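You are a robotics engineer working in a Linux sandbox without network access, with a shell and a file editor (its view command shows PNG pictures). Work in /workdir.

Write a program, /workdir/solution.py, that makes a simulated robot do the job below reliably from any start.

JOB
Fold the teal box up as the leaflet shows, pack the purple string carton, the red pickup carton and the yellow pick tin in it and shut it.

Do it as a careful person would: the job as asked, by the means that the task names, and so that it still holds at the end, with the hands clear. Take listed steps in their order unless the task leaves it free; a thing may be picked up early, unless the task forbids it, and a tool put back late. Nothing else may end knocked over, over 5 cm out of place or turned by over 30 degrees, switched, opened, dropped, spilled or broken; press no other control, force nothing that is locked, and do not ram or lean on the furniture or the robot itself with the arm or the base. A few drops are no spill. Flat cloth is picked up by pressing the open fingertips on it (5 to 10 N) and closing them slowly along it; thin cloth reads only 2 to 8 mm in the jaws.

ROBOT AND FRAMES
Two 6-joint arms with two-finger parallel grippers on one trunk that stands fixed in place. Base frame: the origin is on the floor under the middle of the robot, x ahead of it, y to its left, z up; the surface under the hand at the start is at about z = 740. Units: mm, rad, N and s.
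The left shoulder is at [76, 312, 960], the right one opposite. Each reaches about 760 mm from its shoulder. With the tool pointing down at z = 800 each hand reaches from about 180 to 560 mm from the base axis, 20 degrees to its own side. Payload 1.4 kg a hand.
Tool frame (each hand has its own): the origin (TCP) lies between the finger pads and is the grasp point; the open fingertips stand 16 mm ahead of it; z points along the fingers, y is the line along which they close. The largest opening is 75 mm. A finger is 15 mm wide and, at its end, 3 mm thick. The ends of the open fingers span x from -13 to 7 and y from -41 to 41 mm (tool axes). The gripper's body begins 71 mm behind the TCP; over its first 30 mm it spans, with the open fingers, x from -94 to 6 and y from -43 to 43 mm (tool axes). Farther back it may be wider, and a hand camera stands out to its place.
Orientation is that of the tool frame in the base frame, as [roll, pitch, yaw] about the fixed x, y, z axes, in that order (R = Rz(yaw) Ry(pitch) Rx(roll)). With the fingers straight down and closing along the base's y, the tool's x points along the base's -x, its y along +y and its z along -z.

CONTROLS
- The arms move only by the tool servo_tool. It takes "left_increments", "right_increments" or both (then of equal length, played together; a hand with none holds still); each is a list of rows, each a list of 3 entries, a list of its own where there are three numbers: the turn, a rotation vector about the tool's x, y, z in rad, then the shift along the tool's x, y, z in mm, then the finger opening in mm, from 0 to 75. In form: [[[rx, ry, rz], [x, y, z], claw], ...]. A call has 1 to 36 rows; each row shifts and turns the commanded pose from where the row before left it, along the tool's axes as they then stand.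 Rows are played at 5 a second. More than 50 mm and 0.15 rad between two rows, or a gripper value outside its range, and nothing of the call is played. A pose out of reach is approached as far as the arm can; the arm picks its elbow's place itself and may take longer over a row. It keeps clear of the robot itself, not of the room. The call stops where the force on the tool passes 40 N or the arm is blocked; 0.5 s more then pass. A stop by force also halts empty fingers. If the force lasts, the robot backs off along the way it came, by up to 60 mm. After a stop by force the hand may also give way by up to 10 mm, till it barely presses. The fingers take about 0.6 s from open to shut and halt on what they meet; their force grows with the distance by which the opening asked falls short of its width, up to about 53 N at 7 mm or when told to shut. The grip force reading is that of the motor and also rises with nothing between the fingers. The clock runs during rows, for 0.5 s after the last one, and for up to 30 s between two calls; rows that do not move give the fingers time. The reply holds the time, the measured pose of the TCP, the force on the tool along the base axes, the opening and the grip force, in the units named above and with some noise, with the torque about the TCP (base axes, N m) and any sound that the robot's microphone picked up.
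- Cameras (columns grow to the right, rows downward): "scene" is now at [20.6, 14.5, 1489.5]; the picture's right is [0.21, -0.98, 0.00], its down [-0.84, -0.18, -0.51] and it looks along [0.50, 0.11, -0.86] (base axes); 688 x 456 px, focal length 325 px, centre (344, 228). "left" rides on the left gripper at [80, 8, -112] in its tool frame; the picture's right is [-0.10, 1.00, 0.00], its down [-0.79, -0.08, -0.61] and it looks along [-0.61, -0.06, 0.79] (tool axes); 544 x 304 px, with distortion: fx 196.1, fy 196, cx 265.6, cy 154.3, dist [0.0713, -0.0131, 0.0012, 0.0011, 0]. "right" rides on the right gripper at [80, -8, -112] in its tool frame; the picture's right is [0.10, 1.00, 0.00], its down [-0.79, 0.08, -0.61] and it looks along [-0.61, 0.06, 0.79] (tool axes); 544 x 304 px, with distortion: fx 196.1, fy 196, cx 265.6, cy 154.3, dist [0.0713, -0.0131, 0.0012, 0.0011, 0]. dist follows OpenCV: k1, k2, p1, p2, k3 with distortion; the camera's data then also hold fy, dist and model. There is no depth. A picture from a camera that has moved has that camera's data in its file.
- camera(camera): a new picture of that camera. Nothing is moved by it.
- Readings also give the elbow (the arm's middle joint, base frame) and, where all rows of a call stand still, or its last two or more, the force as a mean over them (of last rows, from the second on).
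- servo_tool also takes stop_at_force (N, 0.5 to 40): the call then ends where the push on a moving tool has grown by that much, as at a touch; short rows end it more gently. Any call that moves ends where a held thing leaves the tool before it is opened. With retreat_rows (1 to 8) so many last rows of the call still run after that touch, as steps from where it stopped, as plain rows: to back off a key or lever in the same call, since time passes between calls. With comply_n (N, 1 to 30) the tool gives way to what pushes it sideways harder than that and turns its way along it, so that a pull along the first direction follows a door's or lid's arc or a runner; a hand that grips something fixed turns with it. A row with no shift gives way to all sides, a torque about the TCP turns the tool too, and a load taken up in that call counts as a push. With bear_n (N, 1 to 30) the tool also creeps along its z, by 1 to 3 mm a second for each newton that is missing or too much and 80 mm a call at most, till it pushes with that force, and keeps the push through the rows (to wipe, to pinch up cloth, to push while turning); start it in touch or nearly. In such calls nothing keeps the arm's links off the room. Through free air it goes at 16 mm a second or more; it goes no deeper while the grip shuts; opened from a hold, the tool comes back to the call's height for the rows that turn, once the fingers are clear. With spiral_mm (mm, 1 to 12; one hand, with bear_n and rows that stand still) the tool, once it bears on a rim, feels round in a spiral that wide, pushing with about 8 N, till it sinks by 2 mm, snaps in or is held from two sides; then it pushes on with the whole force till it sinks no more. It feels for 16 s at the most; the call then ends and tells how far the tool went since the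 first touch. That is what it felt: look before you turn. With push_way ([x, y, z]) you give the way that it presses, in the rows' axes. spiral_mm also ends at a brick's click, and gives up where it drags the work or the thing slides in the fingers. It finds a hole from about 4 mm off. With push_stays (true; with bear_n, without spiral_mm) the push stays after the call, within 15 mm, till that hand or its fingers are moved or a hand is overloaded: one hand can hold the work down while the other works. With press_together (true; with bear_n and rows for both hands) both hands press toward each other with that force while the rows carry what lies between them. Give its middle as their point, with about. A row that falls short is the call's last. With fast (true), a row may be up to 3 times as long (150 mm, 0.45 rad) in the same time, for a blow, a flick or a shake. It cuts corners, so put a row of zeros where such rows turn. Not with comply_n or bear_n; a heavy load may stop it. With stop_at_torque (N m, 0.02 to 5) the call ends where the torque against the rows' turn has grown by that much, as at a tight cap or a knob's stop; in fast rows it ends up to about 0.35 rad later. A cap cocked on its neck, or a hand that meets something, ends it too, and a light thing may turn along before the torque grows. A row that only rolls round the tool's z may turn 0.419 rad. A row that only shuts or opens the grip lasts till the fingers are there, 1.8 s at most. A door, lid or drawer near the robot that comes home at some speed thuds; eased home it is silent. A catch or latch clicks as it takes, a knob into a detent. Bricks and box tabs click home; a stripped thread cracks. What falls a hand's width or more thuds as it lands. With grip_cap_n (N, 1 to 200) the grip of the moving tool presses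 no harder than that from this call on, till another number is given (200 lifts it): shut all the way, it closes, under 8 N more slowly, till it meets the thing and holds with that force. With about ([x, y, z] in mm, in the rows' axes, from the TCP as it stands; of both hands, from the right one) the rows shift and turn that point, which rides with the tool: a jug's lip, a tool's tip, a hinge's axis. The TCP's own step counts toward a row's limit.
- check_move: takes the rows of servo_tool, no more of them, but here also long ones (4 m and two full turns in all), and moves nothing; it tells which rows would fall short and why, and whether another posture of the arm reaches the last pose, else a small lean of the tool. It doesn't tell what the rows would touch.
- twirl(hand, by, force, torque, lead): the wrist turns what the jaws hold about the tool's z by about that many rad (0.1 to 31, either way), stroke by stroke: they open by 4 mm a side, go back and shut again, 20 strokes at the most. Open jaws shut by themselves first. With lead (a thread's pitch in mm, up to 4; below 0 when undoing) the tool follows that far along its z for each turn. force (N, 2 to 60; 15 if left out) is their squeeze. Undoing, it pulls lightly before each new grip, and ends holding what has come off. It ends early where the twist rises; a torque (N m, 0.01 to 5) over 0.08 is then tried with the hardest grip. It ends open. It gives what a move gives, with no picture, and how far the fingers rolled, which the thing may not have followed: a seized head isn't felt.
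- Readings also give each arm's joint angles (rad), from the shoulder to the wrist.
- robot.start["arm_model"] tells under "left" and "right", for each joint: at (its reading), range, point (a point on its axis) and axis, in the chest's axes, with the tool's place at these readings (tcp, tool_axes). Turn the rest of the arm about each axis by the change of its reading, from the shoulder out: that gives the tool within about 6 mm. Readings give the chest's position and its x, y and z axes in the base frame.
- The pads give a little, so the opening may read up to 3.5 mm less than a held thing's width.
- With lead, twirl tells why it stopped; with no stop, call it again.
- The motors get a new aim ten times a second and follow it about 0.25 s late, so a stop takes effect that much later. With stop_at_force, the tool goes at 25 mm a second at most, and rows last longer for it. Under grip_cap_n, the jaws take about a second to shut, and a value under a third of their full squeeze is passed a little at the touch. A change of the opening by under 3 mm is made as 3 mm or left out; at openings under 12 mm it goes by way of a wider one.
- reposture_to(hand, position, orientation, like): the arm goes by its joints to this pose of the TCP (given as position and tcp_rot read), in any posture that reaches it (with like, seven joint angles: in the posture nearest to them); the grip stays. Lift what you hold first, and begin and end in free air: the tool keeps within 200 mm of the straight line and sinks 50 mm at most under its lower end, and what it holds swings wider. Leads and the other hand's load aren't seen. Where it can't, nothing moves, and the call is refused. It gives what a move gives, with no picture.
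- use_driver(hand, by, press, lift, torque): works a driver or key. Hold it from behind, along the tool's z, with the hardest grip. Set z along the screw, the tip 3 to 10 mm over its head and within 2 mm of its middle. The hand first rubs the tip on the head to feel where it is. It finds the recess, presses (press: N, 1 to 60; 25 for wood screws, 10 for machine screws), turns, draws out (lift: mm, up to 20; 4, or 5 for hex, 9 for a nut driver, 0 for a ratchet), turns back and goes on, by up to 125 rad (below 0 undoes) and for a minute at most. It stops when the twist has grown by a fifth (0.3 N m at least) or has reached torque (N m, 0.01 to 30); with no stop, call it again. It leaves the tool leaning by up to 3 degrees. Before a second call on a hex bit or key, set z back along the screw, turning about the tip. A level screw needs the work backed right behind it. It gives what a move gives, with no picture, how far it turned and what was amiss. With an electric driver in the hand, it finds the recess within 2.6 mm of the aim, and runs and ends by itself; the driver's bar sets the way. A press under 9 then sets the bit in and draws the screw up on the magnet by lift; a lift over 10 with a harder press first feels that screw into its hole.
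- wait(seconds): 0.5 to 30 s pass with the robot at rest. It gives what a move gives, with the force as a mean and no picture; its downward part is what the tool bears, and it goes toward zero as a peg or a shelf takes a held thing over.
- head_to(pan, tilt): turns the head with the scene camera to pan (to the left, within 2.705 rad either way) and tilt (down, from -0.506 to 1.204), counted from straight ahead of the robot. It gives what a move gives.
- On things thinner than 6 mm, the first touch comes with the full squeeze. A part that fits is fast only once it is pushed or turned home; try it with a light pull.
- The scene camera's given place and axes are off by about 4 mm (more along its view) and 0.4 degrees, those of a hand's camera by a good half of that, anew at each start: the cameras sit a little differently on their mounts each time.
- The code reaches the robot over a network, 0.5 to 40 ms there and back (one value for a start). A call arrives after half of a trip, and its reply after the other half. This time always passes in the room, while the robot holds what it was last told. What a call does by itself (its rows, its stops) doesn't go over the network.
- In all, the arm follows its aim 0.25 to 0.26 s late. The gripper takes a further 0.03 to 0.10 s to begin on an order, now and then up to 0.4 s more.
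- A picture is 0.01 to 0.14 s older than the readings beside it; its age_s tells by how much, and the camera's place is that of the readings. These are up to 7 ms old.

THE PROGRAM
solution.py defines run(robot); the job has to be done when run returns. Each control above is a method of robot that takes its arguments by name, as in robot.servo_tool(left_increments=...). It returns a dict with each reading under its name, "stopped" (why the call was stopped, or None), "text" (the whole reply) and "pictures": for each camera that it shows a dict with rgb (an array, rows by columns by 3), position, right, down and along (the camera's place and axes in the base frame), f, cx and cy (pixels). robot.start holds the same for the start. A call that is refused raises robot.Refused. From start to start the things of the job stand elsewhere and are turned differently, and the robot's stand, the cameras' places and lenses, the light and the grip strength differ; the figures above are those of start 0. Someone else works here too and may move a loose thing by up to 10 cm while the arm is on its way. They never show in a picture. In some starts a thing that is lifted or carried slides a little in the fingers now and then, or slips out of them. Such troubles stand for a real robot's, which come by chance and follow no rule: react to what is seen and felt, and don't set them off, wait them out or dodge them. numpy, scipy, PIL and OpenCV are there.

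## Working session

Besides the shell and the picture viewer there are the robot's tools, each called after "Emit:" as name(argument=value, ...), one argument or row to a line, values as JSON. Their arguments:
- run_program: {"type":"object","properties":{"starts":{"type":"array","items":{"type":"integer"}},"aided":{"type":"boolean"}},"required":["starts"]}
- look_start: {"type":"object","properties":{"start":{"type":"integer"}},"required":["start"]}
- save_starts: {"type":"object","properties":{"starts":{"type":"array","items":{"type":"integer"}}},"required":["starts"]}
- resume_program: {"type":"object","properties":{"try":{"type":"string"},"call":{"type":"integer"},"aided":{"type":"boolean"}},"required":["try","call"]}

Start 0 reads:
clock: 0.0
left_position: [246.9, 480.2, 1014.2]
left_tcp_rot: [3.128, -0.002, -3.142]
left_contact_force: [0.1, -0.7, -1.3]
left_torque: [0.04, 0.0, 0.01]
left_width: 75.0
left_finger_force: 0.0
left_joint angles: [-0.656, 0.079, 0.0, 1.609, 1.447, 1.583, -0.658]
left_elbow: [91.8, 324.7, 1223.0]
right_position: [322.0, -88.2, 950.3]
right_tcp_rot: [-3.138, 0.0, -3.141]
right_contact_force: [-0.1, -0.4, 0.2]
right_torque: [-0.01, 0.01, 0.0]
right_width: 75.0
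right_finger_force: 0.1
right_joint angles: [0.606, 0.393, 0.0, 1.471, 1.281, 1.573, 0.606]
right_elbow: [158.9, -230.9, 1204.2]
chest position: [0.1, 0.1, 960.0]
chest axes: [[1.0, -0.0004, 0.0], [0.0004, 1.0, 0.0], [0.0, 0.0, 1.0]]
head pan, tilt: [0.215, 1.033]
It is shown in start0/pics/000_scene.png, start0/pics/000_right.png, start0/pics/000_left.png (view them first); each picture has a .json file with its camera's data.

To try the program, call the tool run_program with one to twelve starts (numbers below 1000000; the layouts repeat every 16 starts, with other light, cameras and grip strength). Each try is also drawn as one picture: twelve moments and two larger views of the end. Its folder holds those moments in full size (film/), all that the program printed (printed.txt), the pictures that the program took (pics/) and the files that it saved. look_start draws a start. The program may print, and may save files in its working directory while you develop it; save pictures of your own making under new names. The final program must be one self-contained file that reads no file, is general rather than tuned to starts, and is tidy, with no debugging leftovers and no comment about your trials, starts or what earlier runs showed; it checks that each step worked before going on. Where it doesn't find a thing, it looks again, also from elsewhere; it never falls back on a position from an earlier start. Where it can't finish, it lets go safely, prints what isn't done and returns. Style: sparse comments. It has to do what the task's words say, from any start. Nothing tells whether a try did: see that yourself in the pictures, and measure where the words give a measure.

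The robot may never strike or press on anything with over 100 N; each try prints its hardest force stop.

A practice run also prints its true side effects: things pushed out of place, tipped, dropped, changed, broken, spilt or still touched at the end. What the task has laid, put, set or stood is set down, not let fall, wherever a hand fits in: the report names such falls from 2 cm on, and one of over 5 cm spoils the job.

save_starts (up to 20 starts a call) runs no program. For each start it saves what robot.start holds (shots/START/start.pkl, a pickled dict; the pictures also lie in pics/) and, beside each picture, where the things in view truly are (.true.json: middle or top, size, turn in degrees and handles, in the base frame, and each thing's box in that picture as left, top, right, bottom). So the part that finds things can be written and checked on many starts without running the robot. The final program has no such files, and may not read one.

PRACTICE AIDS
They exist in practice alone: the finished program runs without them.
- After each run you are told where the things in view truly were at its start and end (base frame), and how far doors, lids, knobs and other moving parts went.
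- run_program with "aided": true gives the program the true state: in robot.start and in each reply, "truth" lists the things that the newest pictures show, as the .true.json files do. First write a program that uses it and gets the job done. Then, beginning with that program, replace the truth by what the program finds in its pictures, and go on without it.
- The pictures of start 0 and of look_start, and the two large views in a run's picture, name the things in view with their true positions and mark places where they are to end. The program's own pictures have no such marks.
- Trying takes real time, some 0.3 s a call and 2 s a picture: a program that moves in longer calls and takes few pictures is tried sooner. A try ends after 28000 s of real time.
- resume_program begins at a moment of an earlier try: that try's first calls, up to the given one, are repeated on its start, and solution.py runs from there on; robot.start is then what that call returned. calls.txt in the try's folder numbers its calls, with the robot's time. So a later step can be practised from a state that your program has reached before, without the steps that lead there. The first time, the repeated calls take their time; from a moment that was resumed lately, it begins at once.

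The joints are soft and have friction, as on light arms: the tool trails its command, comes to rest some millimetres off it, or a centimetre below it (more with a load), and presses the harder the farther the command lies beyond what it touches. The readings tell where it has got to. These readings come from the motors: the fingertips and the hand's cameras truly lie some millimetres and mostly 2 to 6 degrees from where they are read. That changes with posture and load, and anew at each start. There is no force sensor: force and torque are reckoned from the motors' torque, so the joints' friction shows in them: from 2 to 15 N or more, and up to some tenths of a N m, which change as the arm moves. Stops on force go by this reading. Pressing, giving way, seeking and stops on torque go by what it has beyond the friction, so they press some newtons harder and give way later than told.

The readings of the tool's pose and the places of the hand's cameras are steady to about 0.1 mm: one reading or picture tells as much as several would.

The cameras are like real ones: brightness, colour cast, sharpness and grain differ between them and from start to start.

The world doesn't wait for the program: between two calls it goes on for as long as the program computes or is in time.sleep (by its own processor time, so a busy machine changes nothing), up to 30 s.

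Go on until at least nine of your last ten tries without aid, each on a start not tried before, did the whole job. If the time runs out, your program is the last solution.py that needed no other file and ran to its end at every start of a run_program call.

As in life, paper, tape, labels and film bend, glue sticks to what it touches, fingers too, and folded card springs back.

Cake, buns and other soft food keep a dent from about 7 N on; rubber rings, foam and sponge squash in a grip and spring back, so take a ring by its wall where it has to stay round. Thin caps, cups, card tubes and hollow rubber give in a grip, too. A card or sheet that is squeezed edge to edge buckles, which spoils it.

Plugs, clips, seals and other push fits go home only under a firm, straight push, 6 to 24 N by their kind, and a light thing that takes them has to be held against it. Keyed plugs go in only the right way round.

```bash
cd /workdir; ls -laR . | head -50; cat start0/pics/*.json; nproc; free -g; python3 -V; pip list 2>/dev/null
```

```text
.:
total 16
drwxr-xr-x  4 agent agent 4096 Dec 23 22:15 .
drwxr-xr-x 22 root  root  4096 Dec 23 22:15 ..
drwxr-xr-x  2 agent agent 4096 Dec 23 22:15 pics
drwxr-xr-x  3 agent agent 4096 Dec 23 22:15 start0

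./pics:
total 8
drwxr-xr-x 2 agent agent 4096 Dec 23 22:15 .
drwxr-xr-x 4 agent agent 4096 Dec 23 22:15 ..

./start0:
total 12
drwxr-xr-x 3 agent agent 4096 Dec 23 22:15 .
drwxr-xr-x 4 agent agent 4096 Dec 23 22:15 ..
drwxr-xr-x 2 agent agent 4096 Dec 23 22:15 pics

./start0/pics:
total 908
drwxr-xr-x 2 agent agent   4096 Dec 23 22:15 .
drwxr-xr-x 3 agent agent   4096 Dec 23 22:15 ..
-rw-r--r-- 1 agent agent    274 Jan  1  1970 000_left.json
-rw-r--r-- 1 agent agent 219783 Jan  1  1970 000_left.png
-rw-r--r-- 1 agent agent    273 Jan  1  1970 000_right.json
-rw-r--r-- 1 agent agent 258969 Jan  1  1970 000_right.png
-rw-r--r-- 1 agent agent    193 Jan  1  1970 000_scene.json
-rw-r--r-- 1 agent agent 425136 Jan  1  1970 000_scene.png
{"position": [167.4, 487.1, 1126.4], "right": [0.0979, 0.9951, 0.0139], "down": [0.7884, -0.0862, 0.6091], "along": [0.6074, -0.0487, -0.793], "f": 196.1, "cx": 265.6, "cy": 154.3, "fy": 196.0, "dist": [0.0713, -0.0131, 0.0012, 0.0011, 0], "model": "radial", "age_s": 0.033}{"position": [242.5, -95.5, 1061.3], "right": [-0.0976, 0.9952, -0.0027], "down": [0.788, 0.0788, 0.6105], "along": [0.6078, 0.0575, -0.792], "f": 196.1, "cx": 265.6, "cy": 154.3, "fy": 196.0, "dist": [0.0713, -0.0131, 0.0012, 0.0011, 0], "model": "radial", "age_s": 0.039}{"position": [20.6, 14.5, 1489.5], "right": [0.2125, -0.9772, 0.0], "down": [-0.839, -0.1824, -0.5126], "along": [0.5009, 0.1089, -0.8586], "f": 324.8, "cx": 344.0, "cy": 228.0, "age_s": 0.023}2
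               total        used        free      shared  buff/cache   available
Mem:               3           0           3           0           0           3
Swap:              0           0           0
Python 3.13.15
```

View /workdir/start0/pics/000_scene.png

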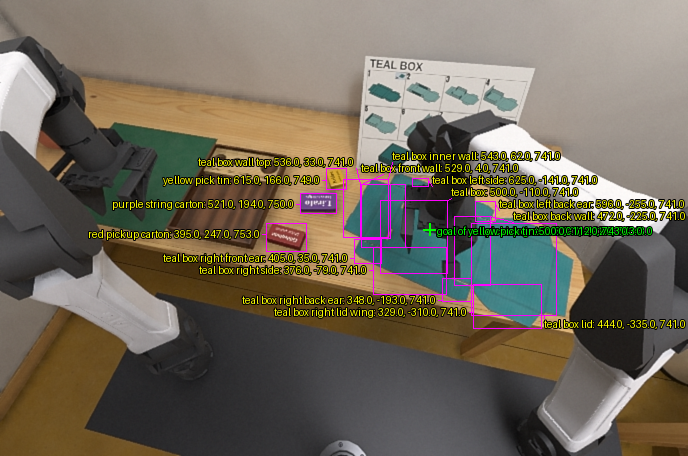

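View /workdir/start0/pics/000_right.png

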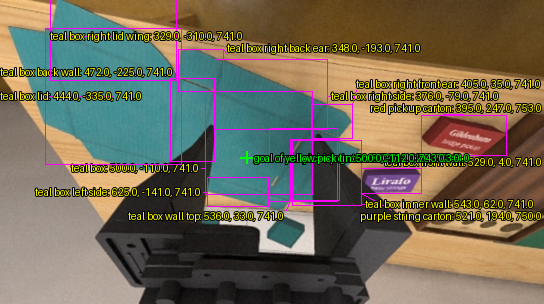

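View /workdir/start0/pics/000_left.png

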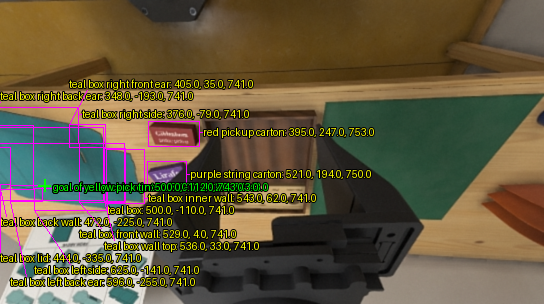

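Emit:
save_starts(
  starts=[0,1,2,3,4,5,6,7,8,9,10,11,12,13,14,15],
)

```text
shots/0: start.pkl, pics/000_scene.true.json, pics/000_right.true.json, pics/000_left.true.json
shots/1: start.pkl, pics/000_scene.true.json, pics/000_right.true.json, pics/000_left.true.json
shots/2: start.pkl, pics/000_scene.true.json, pics/000_right.true.json, pics/000_left.true.json
shots/3: start.pkl, pics/000_scene.true.json, pics/000_right.true.json, pics/000_left.true.json
shots/4: start.pkl, pics/000_scene.true.json, pics/000_right.true.json, pics/000_left.true.json
shots/5: start.pkl, pics/000_scene.true.json, pics/000_right.true.json, pics/000_left.true.json
shots/6: start.pkl, pics/000_scene.true.json, pics/000_right.true.json, pics/000_left.true.json
shots/7: start.pkl, pics/000_scene.true.json, pics/000_right.true.json, pics/000_left.true.json
shots/8: start.pkl, pics/000_scene.true.json, pics/000_right.true.json, pics/000_left.true.json
shots/9: start.pkl, pics/000_scene.true.json, pics/000_right.true.json, pics/000_left.true.json
shots/10: start.pkl, pics/000_scene.true.json, pics/000_right.true.json, pics/000_left.true.json
shots/11: start.pkl, pics/000_scene.true.json, pics/000_right.true.json, pics/000_left.true.json
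shots/12: start.pkl, pics/000_scene.true.json, pics/000_right.true.json, pics/000_left.true.json
shots/13: start.pkl, pics/000_scene.true.json, pics/000_right.true.json, pics/000_left.true.json
shots/14: start.pkl, pics/000_scene.true.json, pics/000_right.true.json, pics/000_left.true.json
shots/15: start.pkl, pics/000_scene.true.json, pics/000_right.true.json, pics/000_left.true.json
```

```bash
cd /workdir; ls -R shots/0; cat shots/0/pics/000_scene.true.json; python3 -c "
import pickle
s=pickle.load(open('shots/0/start.pkl','rb'))
for k,v in s.items():
    if k=='pictures':
        for c,p in v.items(): print(c,{a:(b.shape if hasattr(b,'shape') else b) for a,b in p.items()})
    else: print(k,v)
"
```

```text
shots/0:
pics
start.pkl

shots/0/pics:
000_left.json
000_left.png
000_left.true.json
000_right.json
000_right.png
000_right.true.json
000_scene.json
000_scene.png
000_scene.true.json
{"time_s": 0.0, "things": [{"name": "teal box", "centre": [500.0, -110.0, 741.0], "size": [203.0, 183.0, 3.0], "yaw": 166.0, "tilt": 0, "foot_top_z": [740.0, 743.0], "box": [380, 200, 447, 273]}, {"name": "purple string carton", "centre": [521.0, 194.0, 750.0], "size": [98.0, 54.0, 20.0], "yaw": 102.0, "tilt": 0, "foot_top_z": [740.0, 760.0], "box": [300, 193, 336, 213]}, {"name": "teal box inside", "top": [500.0, -112.0, 743.0], "size": [176.0, 146.0], "yaw": 166.0}, {"name": "red pickup carton", "centre": [395.0, 247.0, 753.0], "size": [92.0, 46.0, 26.0], "yaw": 86.0, "tilt": 0, "foot_top_z": [740.0, 766.0], "box": [266, 223, 306, 251]}, {"name": "yellow pick tin", "centre": [615.0, 166.0, 749.0], "size": [60.0, 46.0, 18.0], "yaw": 29.0, "tilt": 0, "foot_top_z": [740.0, 758.0], "box": [326, 168, 346, 189]}, {"name": "teal box right side", "centre": [376.0, -79.0, 741.0], "moves":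 "turns", "axis": [0.24, 0.97, 0.0], "pivot": [402.0, -86.0, 741.0], "now": 0.0, "shut_open": [90.0, 0.0], "box": [373, 247, 446, 294]}, {"name": "teal box right back ear", "centre": [348.0, -193.0, 741.0], "handles": [[346.0, -216.0, 741.0]], "moves": "turns", "axis": [-0.97, 0.24, 0.0], "pivot": [354.0, -165.0, 741.0], "now": 0.0, "shut_open": [90.0, 0.0], "box": [442, 278, 471, 301]}, {"name": "teal box right front ear", "centre": [405.0, 35.0, 741.0], "handles": [[414.0, 56.0, 741.0]], "moves": "turns", "axis": [0.97, -0.24, 0.0], "pivot": [397.0, 6.0, 741.0], "now": -0.0, "shut_open": [90.0, 0.0], "box": [354, 239, 381, 263]}, {"name": "teal box back wall", "centre": [472.0, -225.0, 741.0], "moves": "turns", "axis": [-0.97, 0.24, 0.0], "pivot": [478.0, -199.0, 741.0], "now": -0.0, "shut_open": [90.0, 0.0], "box": [454, 216, 490, 285]}, {"name": "teal box right lid wing", "centre": [329.0, -310.0, 741.0], "handles": [[311.0, -318.0, 741.0]], "moves": "turns", "axis": [0.24, 0.97, 0.0], "pivot": [350.0, -311.0, 741.0], "now": 0.0, "shut_open": [90.0, 0.0], "box": [473, 284, 541, 328]}, {"name": "teal box front wall", "centre": [529.0, 4.0, 741.0], "moves": "turns", "axis": [0.97, -0.24, 0.0], "pivot": [523.0, -21.0, 741.0], "now": -0.0, "shut_open": [90.0, 0.0], "box": [361, 184, 405, 247]}, {"name": "teal box wall top", "centre": [536.0, 33.0, 741.0], "moves": "turns", "axis": [0.97, -0.24, 0.0], "pivot": [535.0, 30.0, 741.0], "now": -0.0, "shut_open": [90.0, 0.0], "box": [360, 184, 390, 238]}, {"name": "teal box inner wall", "centre": [543.0, 62.0, 741.0], "handles": [[548.0, 80.0, 741.0]], "moves": "turns", "axis": [0.97, -0.24, 0.0], "pivot": [537.0, 37.0, 741.0], "now": -0.0, "shut_open": [90.0, 0.0], "box": [343, 179, 388, 237]}, {"name": "teal box lid", "centre":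 [444.0, -335.0, 741.0], "moves": "turns", "axis": [-0.97, 0.24, 0.0], "pivot": [465.0, -251.0, 741.0], "now": 0.0, "shut_open": [90.0, 0.0], "box": [471, 223, 556, 315]}, {"name": "teal box left side", "centre": [625.0, -141.0, 741.0], "moves": "turns", "axis": [-0.24, -0.97, 0.0], "pivot": [599.0, -135.0, 741.0], "now": 0.0, "shut_open": [90.0, 0.0], "box": [412, 178, 428, 186]}, {"name": "teal box left back ear", "centre": [596.0, -255.0, 741.0], "handles": [[580.0, -275.0, 741.0]], "moves": "turns", "axis": [-0.97, 0.24, 0.0], "pivot": [604.0, -227.0, 741.0], "now": 0.0, "shut_open": [90.0, 0.0], "box": [475, 201, 495, 221]}]}stopped None
text clock: 0.0
left_position: [246.9, 480.2, 1014.2]
left_tcp_rot: [3.128, -0.002, -3.142]
left_contact_force: [0.1, -0.7, -1.3]
left_torque: [0.04, 0.0, 0.01]
left_width: 75.0
left_finger_force: 0.0
left_joint angles: [-0.656, 0.079, 0.0, 1.609, 1.447, 1.583, -0.658]
left_elbow: [91.8, 324.7, 1223.0]
right_position: [322.0, -88.2, 950.3]
right_tcp_rot: [-3.138, 0.0, -3.141]
right_contact_force: [-0.1, -0.4, 0.2]
right_torque: [-0.01, 0.01, 0.0]
right_width: 75.0
right_finger_force: 0.1
right_joint angles: [0.606, 0.393, 0.0, 1.471, 1.281, 1.573, 0.606]
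right_elbow: [158.9, -230.9, 1204.2]
chest position: [0.1, 0.1, 960.0]
chest axes: [[1.0, -0.0004, 0.0], [0.0004, 1.0, 0.0], [0.0, 0.0, 1.0]]
head pan, tilt: [0.215, 1.033]
clock 0.0
left_position [246.9, 480.2, 1014.2]
left_tcp_rot [3.128, -0.002, -3.142]
left_contact_force [0.1, -0.7, -1.3]
left_torque [0.04, 0.0, 0.01]
left_width 75.0
left_finger_force 0.0
left_joint angles [-0.656, 0.079, 0.0, 1.609, 1.447, 1.583, -0.658]
left_elbow [91.8, 324.7, 1223.0]
right_position [322.0, -88.2, 950.3]
right_tcp_rot [-3.138, 0.0, -3.141]
right_contact_force [-0.1, -0.4, 0.2]
right_torque [-0.01, 0.01, 0.0]
right_width 75.0
right_finger_force 0.1
right_joint angles [0.606, 0.393, 0.0, 1.471, 1.281, 1.573, 0.606]
right_elbow [158.9, -230.9, 1204.2]
chest position [0.1, 0.1, 960.0]
chest axes [[1.0, -0.0004, 0.0], [0.0004, 1.0, 0.0], [0.0, 0.0, 1.0]]
head pan, tilt [0.215, 1.033]
scene {'position': (3,), 'right': (3,), 'down': (3,), 'along': (3,), 'f': 324.8, 'cx': 344.0, 'cy': 228.0, 'age_s': 0.023, 'rgb': (456, 688, 3)}
right {'position': (3,), 'right': (3,), 'down': (3,), 'along': (3,), 'f': 196.1, 'cx': 265.6, 'cy': 154.3, 'fy': 196.0, 'dist': (5,), 'model': 'radial', 'age_s': 0.039, 'rgb': (304, 544, 3)}
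left {'position': (3,), 'right': (3,), 'down': (3,), 'along': (3,), 'f': 196.1, 'cx': 265.6, 'cy': 154.3, 'fy': 196.0, 'dist': (5,), 'model': 'radial', 'age_s': 0.033, 'rgb': (304, 544, 3)}
arm_model {'left': {'at': [-0.65712, 0.07784, 0.0, 1.60937, 1.4467, 1.58232, -0.65747], 'range': [[-2.58309, 3.01942], [-1.53589, 2.05949], [0.0, 0.0], [0.03491, 3.05433], [-1.53589, 1.53589], [0.03491, 3.10669], [-2.05949, 2.05949]], 'point': [[60.0, 300.0, -40.9], [75.9, 312.2, 0.0], [75.9, 312.2, 0.0], [92.1, 324.7, 263.2], [290.3, 477.6, 294.4], [322.0, 502.1, 220.7], [290.7, 478.5, 185.1]], 'axis': [[0.0, 0.0, -1.0], [-0.6108, 0.7918, 0.0], [0.0, 0.0, 0.0], [-0.6108, 0.7918, 0.0], [-0.6108, 0.7918, 0.0], [0.7918, 0.6108, 0.0078], [0.0009, -0.0139, 0.9999]], 'slides': [False, False, False, False, False, False, False], 'tcp': [246.6, 480.3, 54.1], 'tool_axes': [[-1.0, 0.0003, 0.0009], [0.0003, 0.9999, 0.0139], [-0.0009, 0.0139, -0.9999]]}, 'right': {'at': [0.60633, 0.39252, 0.0, 1.47061, 1.28055, 1.57307, 0.60598], 'range': [[-2.58309, 3.01942], [-1.53589, 2.05949], [0.0, 0.0], [0.03491, 3.05433], [-1.53589, 1.53589], [0.03491, 3.10669], [-2.05949, 2.05949]], 'point': [[60.0, -300.0, -40.9], [76.4, -288.6, 0.0], [76.4, -288.6, 0.0], [159.4, -231.0, 243.9], [366.4, -87.5, 230.8], [398.7, -65.1, 156.7], [366.3, -87.7, 121.5]], 'axis': [[0.0, 0.0, 1.0], [-0.5699, 0.8217, 0.0], [0.0, 0.0, 0.0], [-0.5699, 0.8217, 0.0], [-0.5699, 0.8217, 0.0], [-0.8217, -0.5699, 0.002], [-0.0004, -0.003, -1.0]], 'slides': [False, False, False, False, False, False, False], 'tcp': [322.2, -88.1, -9.5], 'tool_axes': [[-1.0, -0.0004, 0.0004], [-0.0004, 1.0, -0.003], [-0.0004, -0.003, -1.0]]}}
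```

```bash
cd /workdir; python3 -c "
import cv2,numpy as np
ims=[cv2.imread(f'shots/{i}/pics/000_scene.png') for i in range(16)]
for k in range(4):
    m=np.vstack([np.hstack(ims[4*k:4*k+2]),np.hstack(ims[4*k+2:4*k+4])])
    cv2.imwrite(f'/tmp/m{k}.png',m)
import json
for i in range(16):
    t=json.load(open(f'shots/{i}/pics/000_scene.true.json'))['things']
    print(i,[(x['name'][:6],x['centre'],x['size'],x['yaw']) for x in t if x['name'] in('teal box','purple string carton','red pickup carton','yellow pick tin')], [x['size'] for x in t if 'inside' in x['name']])
"
```

```text
0 [('teal b', [500.0, -110.0, 741.0], [203.0, 183.0, 3.0], 166.0), ('purple', [521.0, 194.0, 750.0], [98.0, 54.0, 20.0], 102.0), ('red pi', [395.0, 247.0, 753.0], [92.0, 46.0, 26.0], 86.0), ('yellow', [615.0, 166.0, 749.0], [60.0, 46.0, 18.0], 29.0)] [[176.0, 146.0]]
1 [('teal b', [424.0, -125.0, 741.0], [203.0, 183.0, 3.0], -177.0), ('purple', [483.0, 184.0, 750.0], [98.0, 54.0, 20.0], -95.0), ('red pi', [396.0, 186.0, 753.0], [92.0, 46.0, 26.0], -102.0), ('yellow', [656.0, 148.0, 749.0], [60.0, 46.0, 18.0], -2.0)] [[176.0, 146.0]]
2 [('teal b', [418.0, -189.0, 741.0], [203.0, 183.0, 3.0], 163.0), ('purple', [600.0, 76.0, 750.0], [98.0, 54.0, 20.0], 0.0), ('red pi', [455.0, 86.0, 753.0], [92.0, 46.0, 26.0], 3.0), ('yellow', [401.0, 172.0, 749.0], [60.0, 46.0, 18.0], -155.0)] [[176.0, 146.0]]
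3 [('teal b', [361.0, -186.0, 741.0], [203.0, 183.0, 3.0], 174.0), ('purple', [429.0, 146.0, 750.0], [98.0, 54.0, 20.0], 104.0), ('red pi', [255.0, 42.0, 753.0], [92.0, 46.0, 26.0], 66.0), ('yellow', [274.0, 173.0, 749.0], [60.0, 46.0, 18.0], 62.0)] [[176.0, 146.0]]
4 [('teal b', [490.0, -215.0, 741.0], [203.0, 183.0, 3.0], 159.0), ('purple', [501.0, 70.0, 750.0], [98.0, 54.0, 20.0], 39.0), ('red pi', [354.0, 7.0, 753.0], [92.0, 46.0, 26.0], -75.0), ('yellow', [645.0, 39.0, 749.0], [60.0, 46.0, 18.0], 64.0)] [[176.0, 146.0]]
5 [('teal b', [392.0, -227.0, 741.0], [203.0, 183.0, 3.0], -180.0), ('purple', [423.0, 123.0, 750.0], [98.0, 54.0, 20.0], -4.0), ('red pi', [362.0, 28.0, 753.0], [92.0, 46.0, 26.0], 9.0), ('yellow', [598.0, 86.0, 749.0], [60.0, 46.0, 18.0], -66.0)] [[176.0, 146.0]]
6 [('teal b', [343.0, -217.0, 741.0], [203.0, 183.0, 3.0], -172.0), ('purple', [590.0, 100.0, 750.0], [98.0, 54.0, 20.0], -137.0), ('red pi', [430.0, 142.0, 753.0], [92.0, 46.0, 26.0], 91.0), ('yellow', [475.0, 29.0, 749.0], [60.0, 46.0, 18.0], 32.0)] [[176.0, 146.0]]
7 [('teal b', [412.0, -72.0, 741.0], [203.0, 183.0, 3.0], 179.0), ('purple', [459.0, 192.0, 750.0], [98.0, 54.0, 20.0], 60.0), ('red pi', [355.0, 230.0, 753.0], [92.0, 46.0, 26.0], 75.0), ('yellow', [587.0, 153.0, 749.0], [60.0, 46.0, 18.0], -84.0)] [[176.0, 146.0]]
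8 [('teal b', [491.0, -193.0, 741.0], [203.0, 183.0, 3.0], -165.0), ('purple', [517.0, 121.0, 750.0], [98.0, 54.0, 20.0], -96.0), ('red pi', [403.0, 125.0, 753.0], [92.0, 46.0, 26.0], -91.0), ('yellow', [664.0, 6.0, 749.0], [60.0, 46.0, 18.0], 178.0)] [[176.0, 146.0]]
9 [('teal b', [497.0, -84.0, 741.0], [203.0, 183.0, 3.0], 176.0), ('purple', [506.0, 246.0, 750.0], [98.0, 54.0, 20.0], -82.0), ('red pi', [345.0, 164.0, 753.0], [92.0, 46.0, 26.0], -68.0), ('yellow', [597.0, 203.0, 749.0], [60.0, 46.0, 18.0], 107.0)] [[176.0, 146.0]]
10 [('teal b', [467.0, -90.0, 741.0], [203.0, 183.0, 3.0], 157.0), ('purple', [458.0, 285.0, 750.0], [98.0, 54.0, 20.0], 90.0), ('red pi', [363.0, 221.0, 753.0], [92.0, 46.0, 26.0], -100.0), ('yellow', [609.0, 233.0, 749.0], [60.0, 46.0, 18.0], 47.0)] [[176.0, 146.0]]
11 [('teal b', [463.0, -275.0, 741.0], [203.0, 183.0, 3.0], 178.0), ('purple', [480.0, 65.0, 750.0], [98.0, 54.0, 20.0], 57.0), ('red pi', [326.0, 52.0, 753.0], [92.0, 46.0, 26.0], 90.0), ('yellow', [589.0, -2.0, 749.0], [60.0, 46.0, 18.0], 166.0)] [[176.0, 146.0]]
12 [('teal b', [385.0, -103.0, 741.0], [203.0, 183.0, 3.0], 175.0), ('purple', [433.0, 239.0, 750.0], [98.0, 54.0, 20.0], 83.0), ('red pi', [308.0, 204.0, 753.0], [92.0, 46.0, 26.0], 78.0), ('yellow', [551.0, 213.0, 749.0], [60.0, 46.0, 18.0], -179.0)] [[176.0, 146.0]]
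13 [('teal b', [426.0, -109.0, 741.0], [203.0, 183.0, 3.0], 176.0), ('purple', [493.0, 240.0, 750.0], [98.0, 54.0, 20.0], 107.0), ('red pi', [368.0, 161.0, 753.0], [92.0, 46.0, 26.0], 169.0), ('yellow', [606.0, 185.0, 749.0], [60.0, 46.0, 18.0], 130.0)] [[176.0, 146.0]]
14 [('teal b', [467.0, -186.0, 741.0], [203.0, 183.0, 3.0], 176.0), ('purple', [396.0, 158.0, 750.0], [98.0, 54.0, 20.0], -78.0), ('red pi', [311.0, 123.0, 753.0], [92.0, 46.0, 26.0], -86.0), ('yellow', [525.0, 174.0, 749.0], [60.0, 46.0, 18.0], 151.0)] [[176.0, 146.0]]
15 [('teal b', [472.0, -116.0, 741.0], [203.0, 183.0, 3.0], 174.0), ('purple', [491.0, 150.0, 750.0], [98.0, 54.0, 20.0], 21.0), ('red pi', [362.0, 146.0, 753.0], [92.0, 46.0, 26.0], -67.0), ('yellow', [636.0, 211.0, 749.0], [60.0, 46.0, 18.0], -49.0)] [[176.0, 146.0]]
```

View /tmp/m0.png

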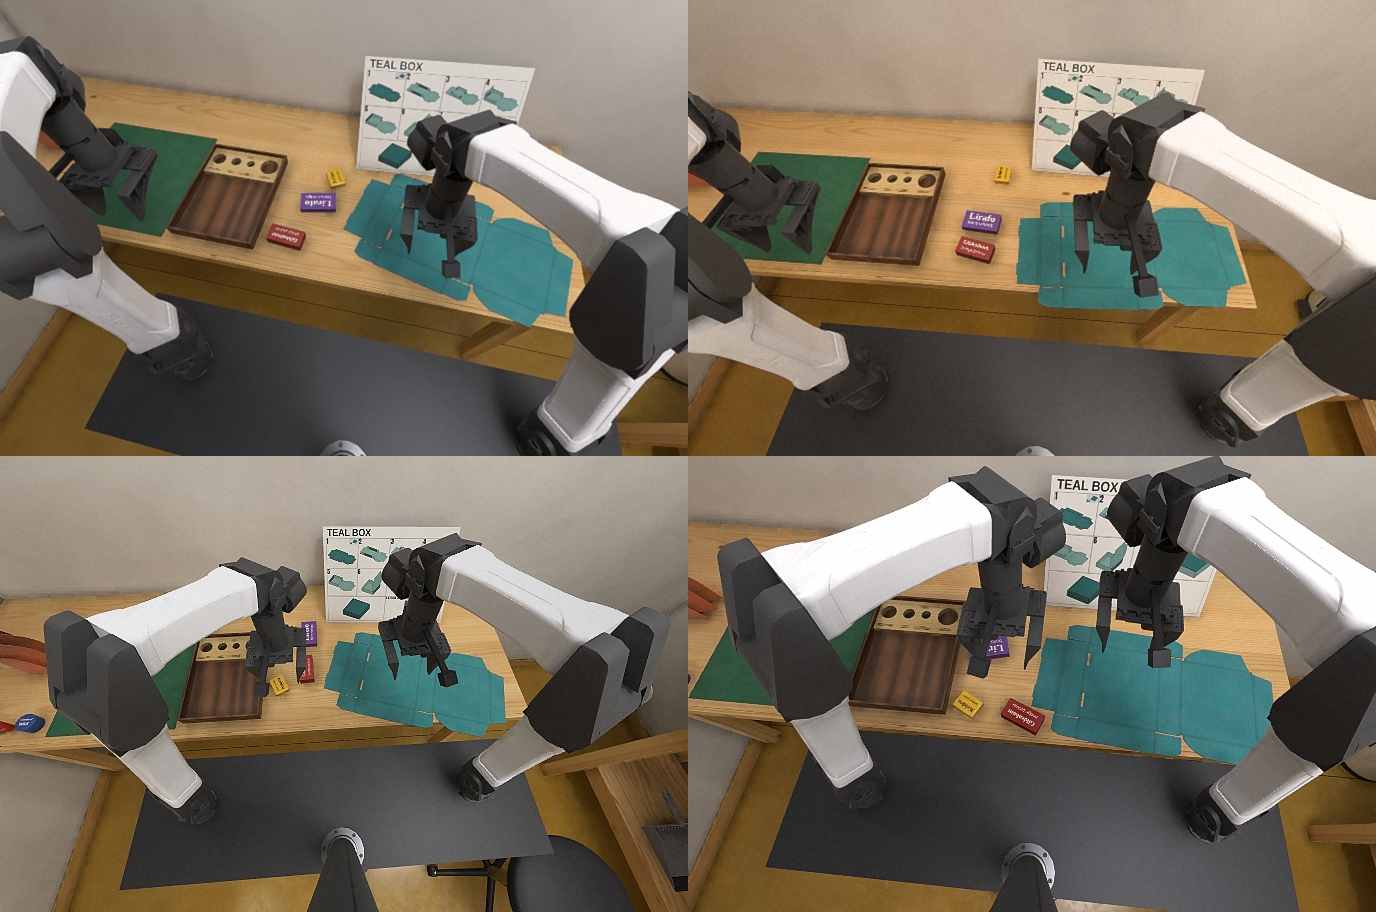

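View /tmp/m1.png

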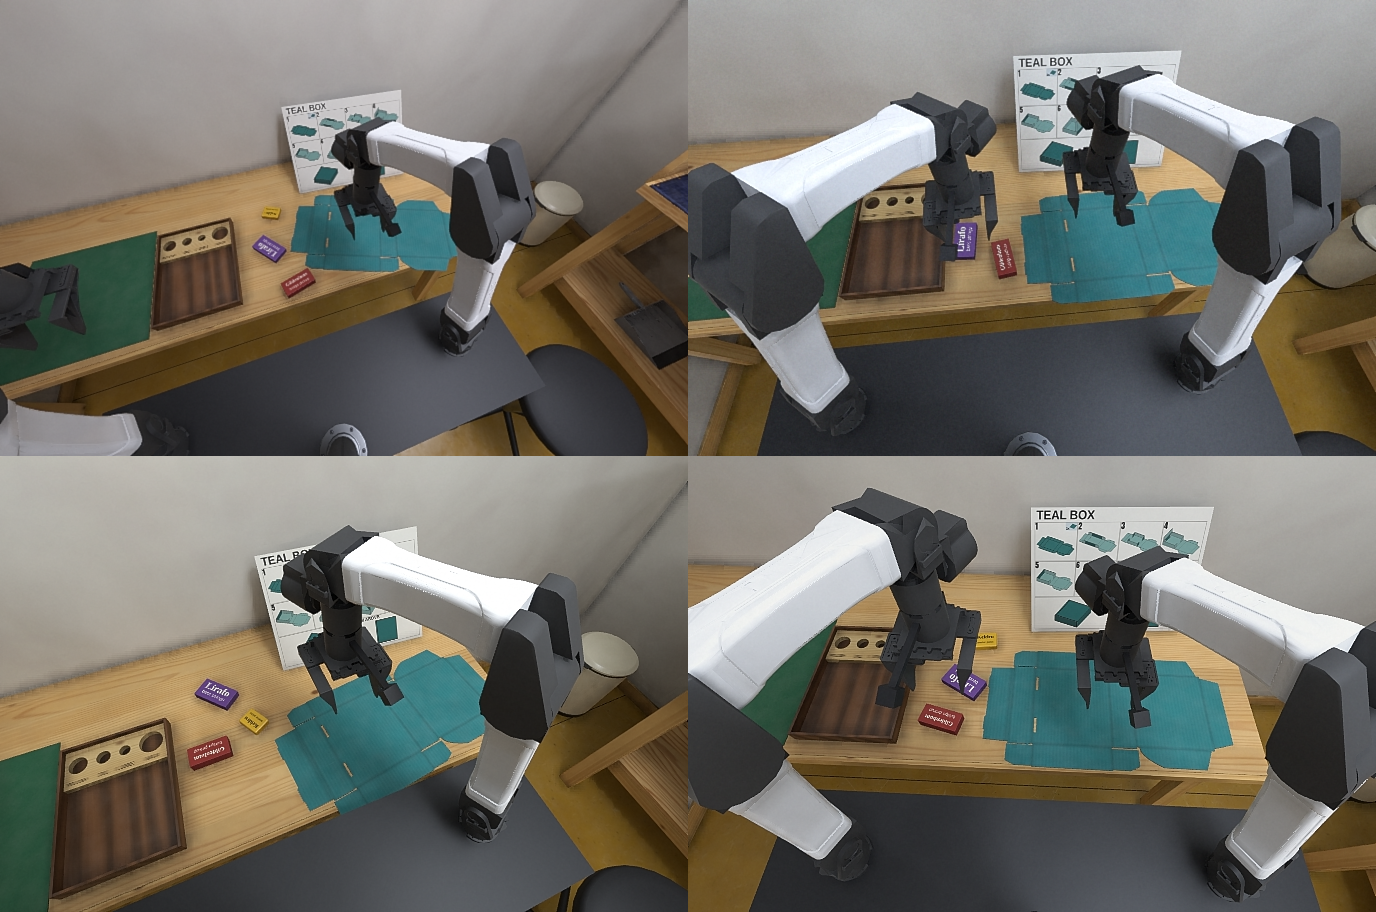

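View /tmp/m2.png

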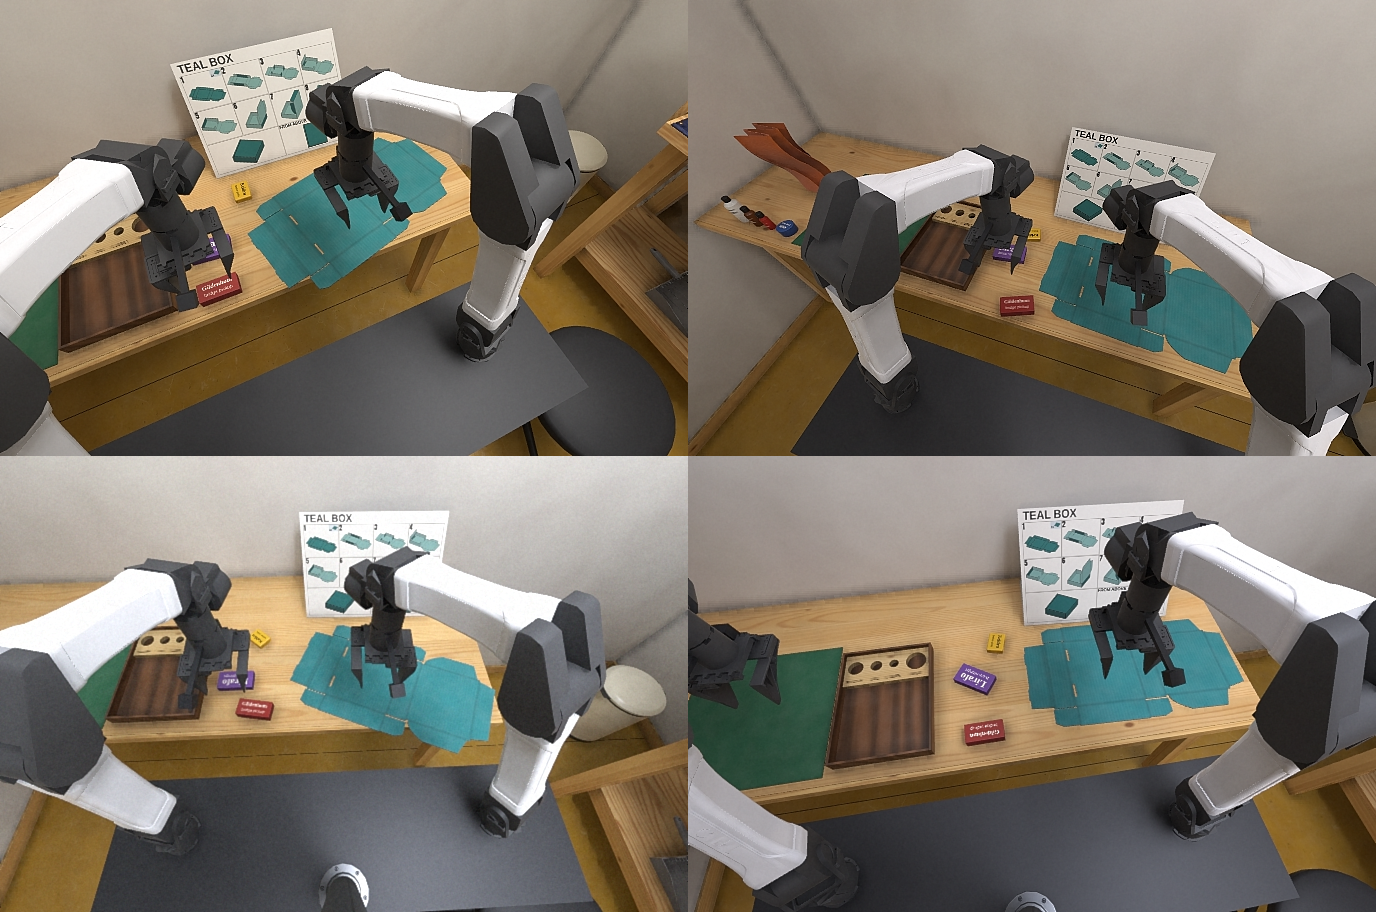

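View /tmp/m3.png

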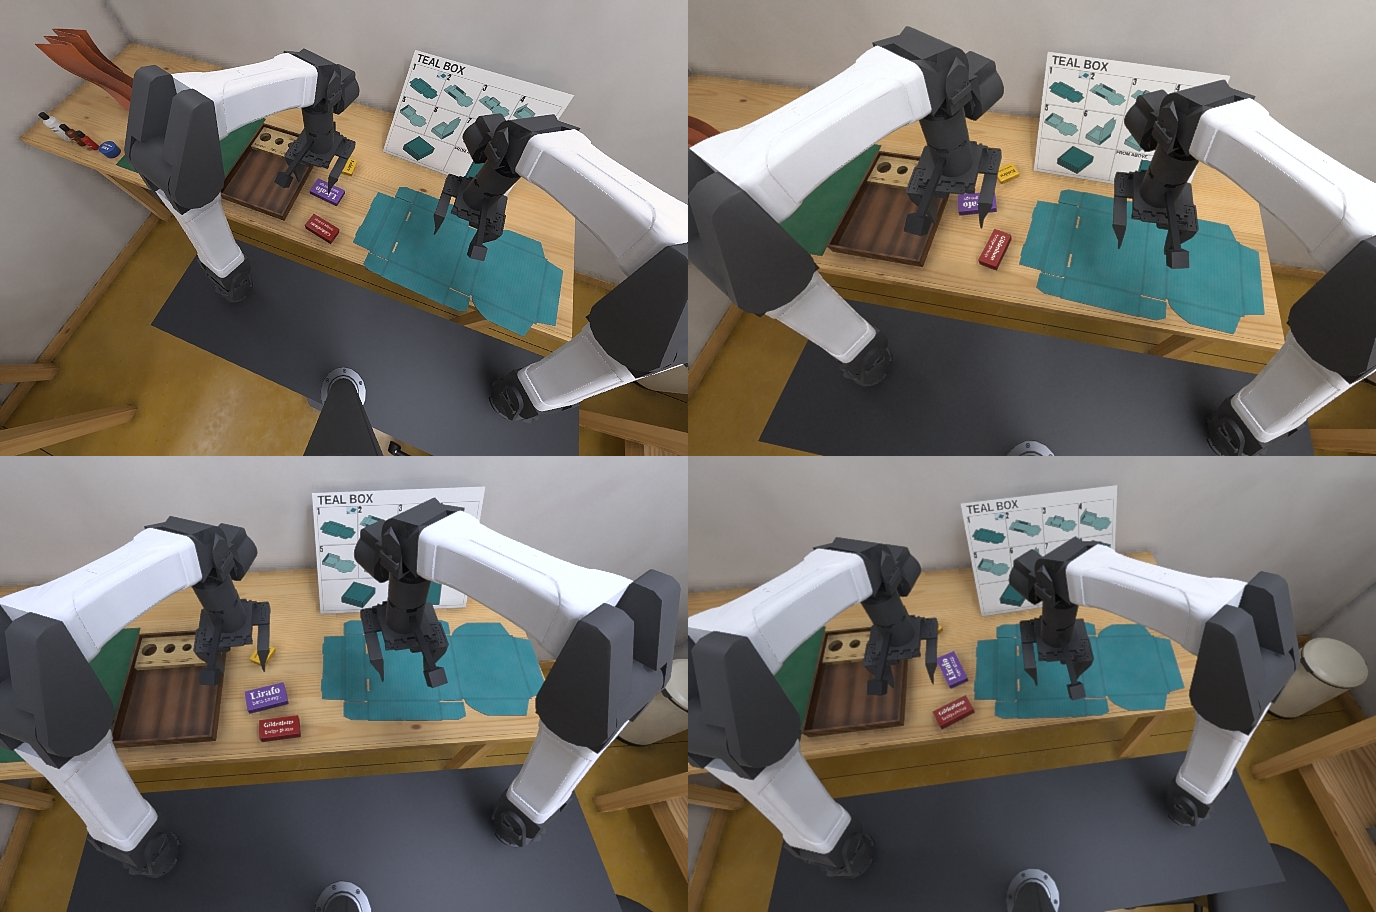

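```bash
mkdir -p /workdir/dev; cd /workdir; cat > dev/lib0.py <<'EOF'
import numpy as np, cv2, json, pickle
from scipy.spatial.transform import Rotation as Rot

def rpy(r): return Rot.from_euler('xyz', r).as_matrix()
def rv(v): return Rot.from_rotvec(np.asarray(v, float)).as_matrix()
def logr(R): return Rot.from_matrix(R).as_rotvec()
DOWN = np.diag([-1., 1., -1.])
def Rz(d): return rv([0, 0, np.radians(d)])
def Ry(d): return rv([0, np.radians(d), 0])
def Rx(d): return rv([np.radians(d), 0, 0])

class Bot:
    def __init__(s, robot):
        s.r = robot; s.last = robot.start
        s.cmd = {h: s.pose(h) for h in ('left', 'right')}
        s.grip = {h: float(s.last[h + '_width']) for h in ('left', 'right')}
    def pose(s, h):
        return np.array(s.last[h + '_position'], float), rpy(s.last[h + '_tcp_rot'])
    def rows(s, h, p, R, g, n):
        p0, R0 = s.cmd[h]; w = logr(R0.T @ R); out = []; Rk = R0
        for k in range(n):
            out.append([(w / n).tolist(), (Rk.T @ (p - p0) / n).tolist(), float(g)])
            Rk = Rk @ rv(w / n)
        return out
    def move(s, step=30, turn=0.12, **t):
        kw = t.pop('kw', {})
        n = 1
        for h, (p, R, g) in t.items():
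            p0, R0 = s.cmd[h]
            n = max(n, int(np.ceil(np.linalg.norm(np.array(p) - p0) / step)), int(np.ceil(np.linalg.norm(logr(R0.T @ R)) / turn)))
        rows = {h + '_increments': s.rows(h, np.array(p, float), R, g, n) for h, (p, R, g) in t.items()}
        for i in range(0, n, 36):
            s.last = s.r.servo_tool(**{k: v[i:i + 36] for k, v in rows.items()}, **kw)
        for h, (p, R, g) in t.items():
            s.cmd[h] = (np.array(p, float), R)
            q, Q = s.pose(h)
            print(h, 'cmd', np.round(p, 1), 'err', np.round(q - p, 1), 'rot', np.round(np.degrees(logr(Q @ R.T)), 1), 'F', s.last[h + '_contact_force'], s.last['stopped'])
        return s.last
EOF
cat > dev/e1.py <<'EOF'
def run(robot):
    b = Bot(robot)
    print([a for a in dir(robot) if not a.startswith('_')])
    r = b.move(right=([250, -480, 1000], DOWN, 75))
    print(r['text']); print(r.keys(), r.get('pictures', {}).keys())
    r = robot.head_to(pan=-0.2, tilt=0.95); print(r['text'])
    r = robot.camera(camera='scene'); print(r['text']); print(r.keys())
    for t in r.get('truth', []): print(t)
    b.move(right=([560, -120, 1000], Ry(-50) @ DOWN, 75))
    robot.camera(camera='right')
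    for y in (-30, -130, -230):
        for z in (1000, 930):
            b.move(right=([660, y, z], Ry(-55) @ DOWN, 75))
            robot.camera(camera='right')
    b.move(right=([500, -120, 1000], DOWN, 75))
    for y in (0, -120, -300):
        b.move(right=([450, y, 900], Ry(20) @ DOWN, 75))
        robot.camera(camera='right')
EOF
cat dev/lib0.py dev/e1.py > solution.py
```

```text
(no output)
```

Emit:
run_program(
  starts=[0],
  aided=true,
)

```text
start 0: the program ran to its end; ended at 22 s after 24 calls; force stops 0; side effects: none; picture: runs/002_start0/film.png
truly, at the start (base frame, mm): teal box middle [500.0, -110.0, 741.0], turned 166.0 degrees; purple string carton middle [521.0, 194.0, 750.0], turned 102.0 degrees; teal box inside top [500.0, -112.0, 743.0], turned 166.0 degrees; red pickup carton middle [395.0, 247.0, 753.0], turned 86.0 degrees; yellow pick tin middle [615.0, 166.0, 749.0], turned 29.0 degrees; teal box right side middle [376.0, -79.0, 741.0], turned to 0.0 degrees (shut 90.0, open 0.0); teal box right back ear middle [348.0, -193.0, 741.0], turned to 0.0 degrees (shut 90.0, open 0.0); teal box right front ear middle [405.0, 35.0, 741.0], turned to -0.0 degrees (shut 90.0, open 0.0); teal box back wall middle [472.0, -225.0, 741.0], turned to -0.0 degrees (shut 90.0, open 0.0); teal box right lid wing middle [329.0, -310.0, 741.0], turned to 0.0 degrees (shut 90.0, open 0.0); teal box front wall middle [529.0, 4.0, 741.0], turned to -0.0 degrees (shut 90.0, open 0.0); teal box wall top middle [536.0, 33.0, 741.0], turned to -0.0 degrees (shut 90.0, open 0.0); teal box inner wall middle [543.0, 62.0, 741.0], turned to -0.0 degrees (shut 90.0, open 0.0); teal box lid middle [444.0, -335.0, 741.0], turned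 to 0.0 degrees (shut 90.0, open 0.0); teal box left side middle [625.0, -141.0, 741.0], turned to 0.0 degrees (shut 90.0, open 0.0); teal box left back ear middle [596.0, -255.0, 741.0], turned to 0.0 degrees (shut 90.0, open 0.0)
truly, at the end (base frame, mm): teal box middle [500.0, -110.0, 741.0], turned 166.0 degrees; purple string carton middle [521.0, 194.0, 750.0], turned 102.0 degrees; teal box inside top [500.0, -112.0, 743.0], turned 166.0 degrees; red pickup carton middle [395.0, 247.0, 753.0], turned 86.0 degrees; yellow pick tin middle [615.0, 166.0, 749.0], turned 29.0 degrees; teal box left lid wing middle [558.0, -367.0, 741.0], turned to 0.0 degrees (shut 90.0, open 0.0); teal box lid flap middle [418.0, -440.0, 741.0], turned to 0.0 degrees (shut 90.0, open 0.0); teal box lid middle [444.0, -335.0, 741.0], turned to 0.0 degrees (shut 90.0, open 0.0); teal box left back ear middle [596.0, -255.0, 741.0], turned to 0.0 degrees (shut 90.0, open 0.0); teal box back wall middle [472.0, -225.0, 741.0], turned to -0.0 degrees (shut 90.0, open 0.0); teal box right lid wing middle [329.0, -310.0, 741.0], turned to 0.0 degrees (shut 90.0, open 0.0); caddy middle [500.0, 440.0, 756.0], turned -90.0 degrees; teal box left side middle [625.0, -141.0, 741.0], turned to 0.0 degrees (shut 90.0, open 0.0); teal box right back ear middle [348.0, -193.0, 741.0], turned to 0.0 degrees (shut 90.0, open 0.0)
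truly, parts that move: teal box right side turns from 90 (shut) to 0 (open) degrees: 0 at the start, 0 to 0 on the way, 0 at the end; teal box right back ear turns from 90 (shut) to 0 (open) degrees: 0 at the start, 0 to 0 on the way, 0 at the end; teal box right front ear turns from 90 (shut) to 0 (open) degrees: -0 at the start, -0 to -0 on the way, -0 at the end; teal box back wall turns from 90 (shut) to 0 (open) degrees: -0 at the start, -0 to -0 on the way, -0 at the end; teal box right lid wing turns from 90 (shut) to 0 (open) degrees: 0 at the start, 0 to 0 on the way, 0 at the end; teal box front wall turns from 90 (shut) to 0 (open) degrees: -0 at the start, -0 to -0 on the way, -0 at the end; teal box wall top turns from 90 (shut) to 0 (open) degrees: -0 at the start, -0 to -0 on the way, -0 at the end; teal box inner wall turns from 90 (shut) to 0 (open) degrees: -0 at the start, -0 to -0 on the way, -0 at the end
 29.0, 'tilt': 0, 'foot_top_z': [740.0, 758.0]}
{'name': 'teal box lid flap', 'centre': [418.0, -440.0, 741.0], 'handles': [[415.0, -454.0, 741.0]], 'moves': 'turns', 'axis': [-0.97, 0.24, 0.0], 'pivot': [424.0, -418.0, 741.0], 'now': 0.0, 'shut_open': [90.0, 0.0]}
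{'name': 'teal box right lid wing', 'centre': [329.0, -310.0, 741.0], 'handles': [[311.0, -318.0, 741.0]], 'moves': 'turns', 'axis': [0.24, 0.97, 0.0], 'pivot': [350.0, -311.0, 741.0], 'now': 0.0, 'shut_open': [90.0, 0.0]}
{'name': 'teal box lid', 'centre': [444.0, -335.0, 741.0], 'moves': 'turns', 'axis': [-0.97, 0.24, 0.0], 'pivot': [465.0, -251.0, 741.0], 'now': 0.0, 'shut_open': [90.0, 0.0]}
{'name': 'caddy', 'centre': [500.0, 440.0, 756.0], 'size': [232.0, 308.0, 32.0], 'yaw': -90.0, 'tilt': 0, 'foot_top_z': [740.0, 772.0]}
{'name': 'teal box right back ear', 'centre': [348.0, -193.0, 741.0], 'handles': [[346.0, -216.0, 741.0]], 'moves': 'turns', 'axis': [-0.97, 0.24, 0.0], 'pivot': [354.0, -165.0, 741.0], 'now': 0.0, 'shut_open': [90.0, 0.0]}
{'name': 'teal box left lid wing', 'centre': [558.0, -367.0, 741.0], 'handles': [[571.0, -382.0, 741.0]], 'moves': 'turns', 'axis': [-0.24, -0.97, 0.0], 'pivot': [539.0, -358.0, 741.0], 'now': 0.0, 'shut_open': [90.0, 0.0]}
{'name': 'teal box back wall', 'centre': [472.0, -225.0, 741.0], 'moves': 'turns', 'axis': [-0.97, 0.24, 0.0], 'pivot': [478.0, -199.0, 741.0], 'now': -0.0, 'shut_open': [90.0, 0.0]}
right cmd [ 560 -120 1000] err [-0.9 -3.   0.7] rot [ 0.1  0.3 -0.3] F [-9.1, -5.1, -3.0] None
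right cmd [ 660  -30 1000] err [-11.2 -10.6  -1.2] rot [0.1 0.8 0.1] F [-2.8, -3.0, 1.1] None
right cmd [660 -30 930] err [-11.7 -10.7  -7. ] rot [-0.2  1.4 -0.1] F [9.2, 4.0, 0.5] None
right cmd [ 660 -130 1000] err [-9.3 -8.8 -2.7] rot [-0.1  0.7 -0.1] F [-7.5, -1.9, -2.5] None
right cmd [ 660 -130  930] err [-10.8  -9.4   7. ] rot [ 0.1  0.1 -0.2] F [-6.1, -1.6, 1.3] None
right cmd [ 660 -230 1000] err [-10.6 -10.   -6.4] rot [-0.1  1.1 -0.1] F [7.7, 1.4, 1.6] None
right cmd [ 660 -230  930] err [-11.   -8.8   4.9] rot [-0.1  0.2 -0.1] F [2.1, 1.3, 1.6] None
right cmd [ 500 -120 1000] err [ 43.4 -48.8 -22.6] rot [ -0.1 -18.9   0.2] F [-2.6, -0.5, -0.4] None
right cmd [450   0 900] err [  91.5 -162.9   69.4] rot [  0.1 -37.9   0.2] F [-2.7, -1.3, -0.5] None
right cmd [ 450 -120  900] err [  90.6 -161.9   64.6] rot [  0.1 -37.2   0.1] F [5.2, 0.3, 1.6] None
right cmd [ 450 -300  900] err [  89.8 -147.5   69.9] rot [ -0.2 -38.1   0. ] F [-4.2, 0.9, 0.4] None
```

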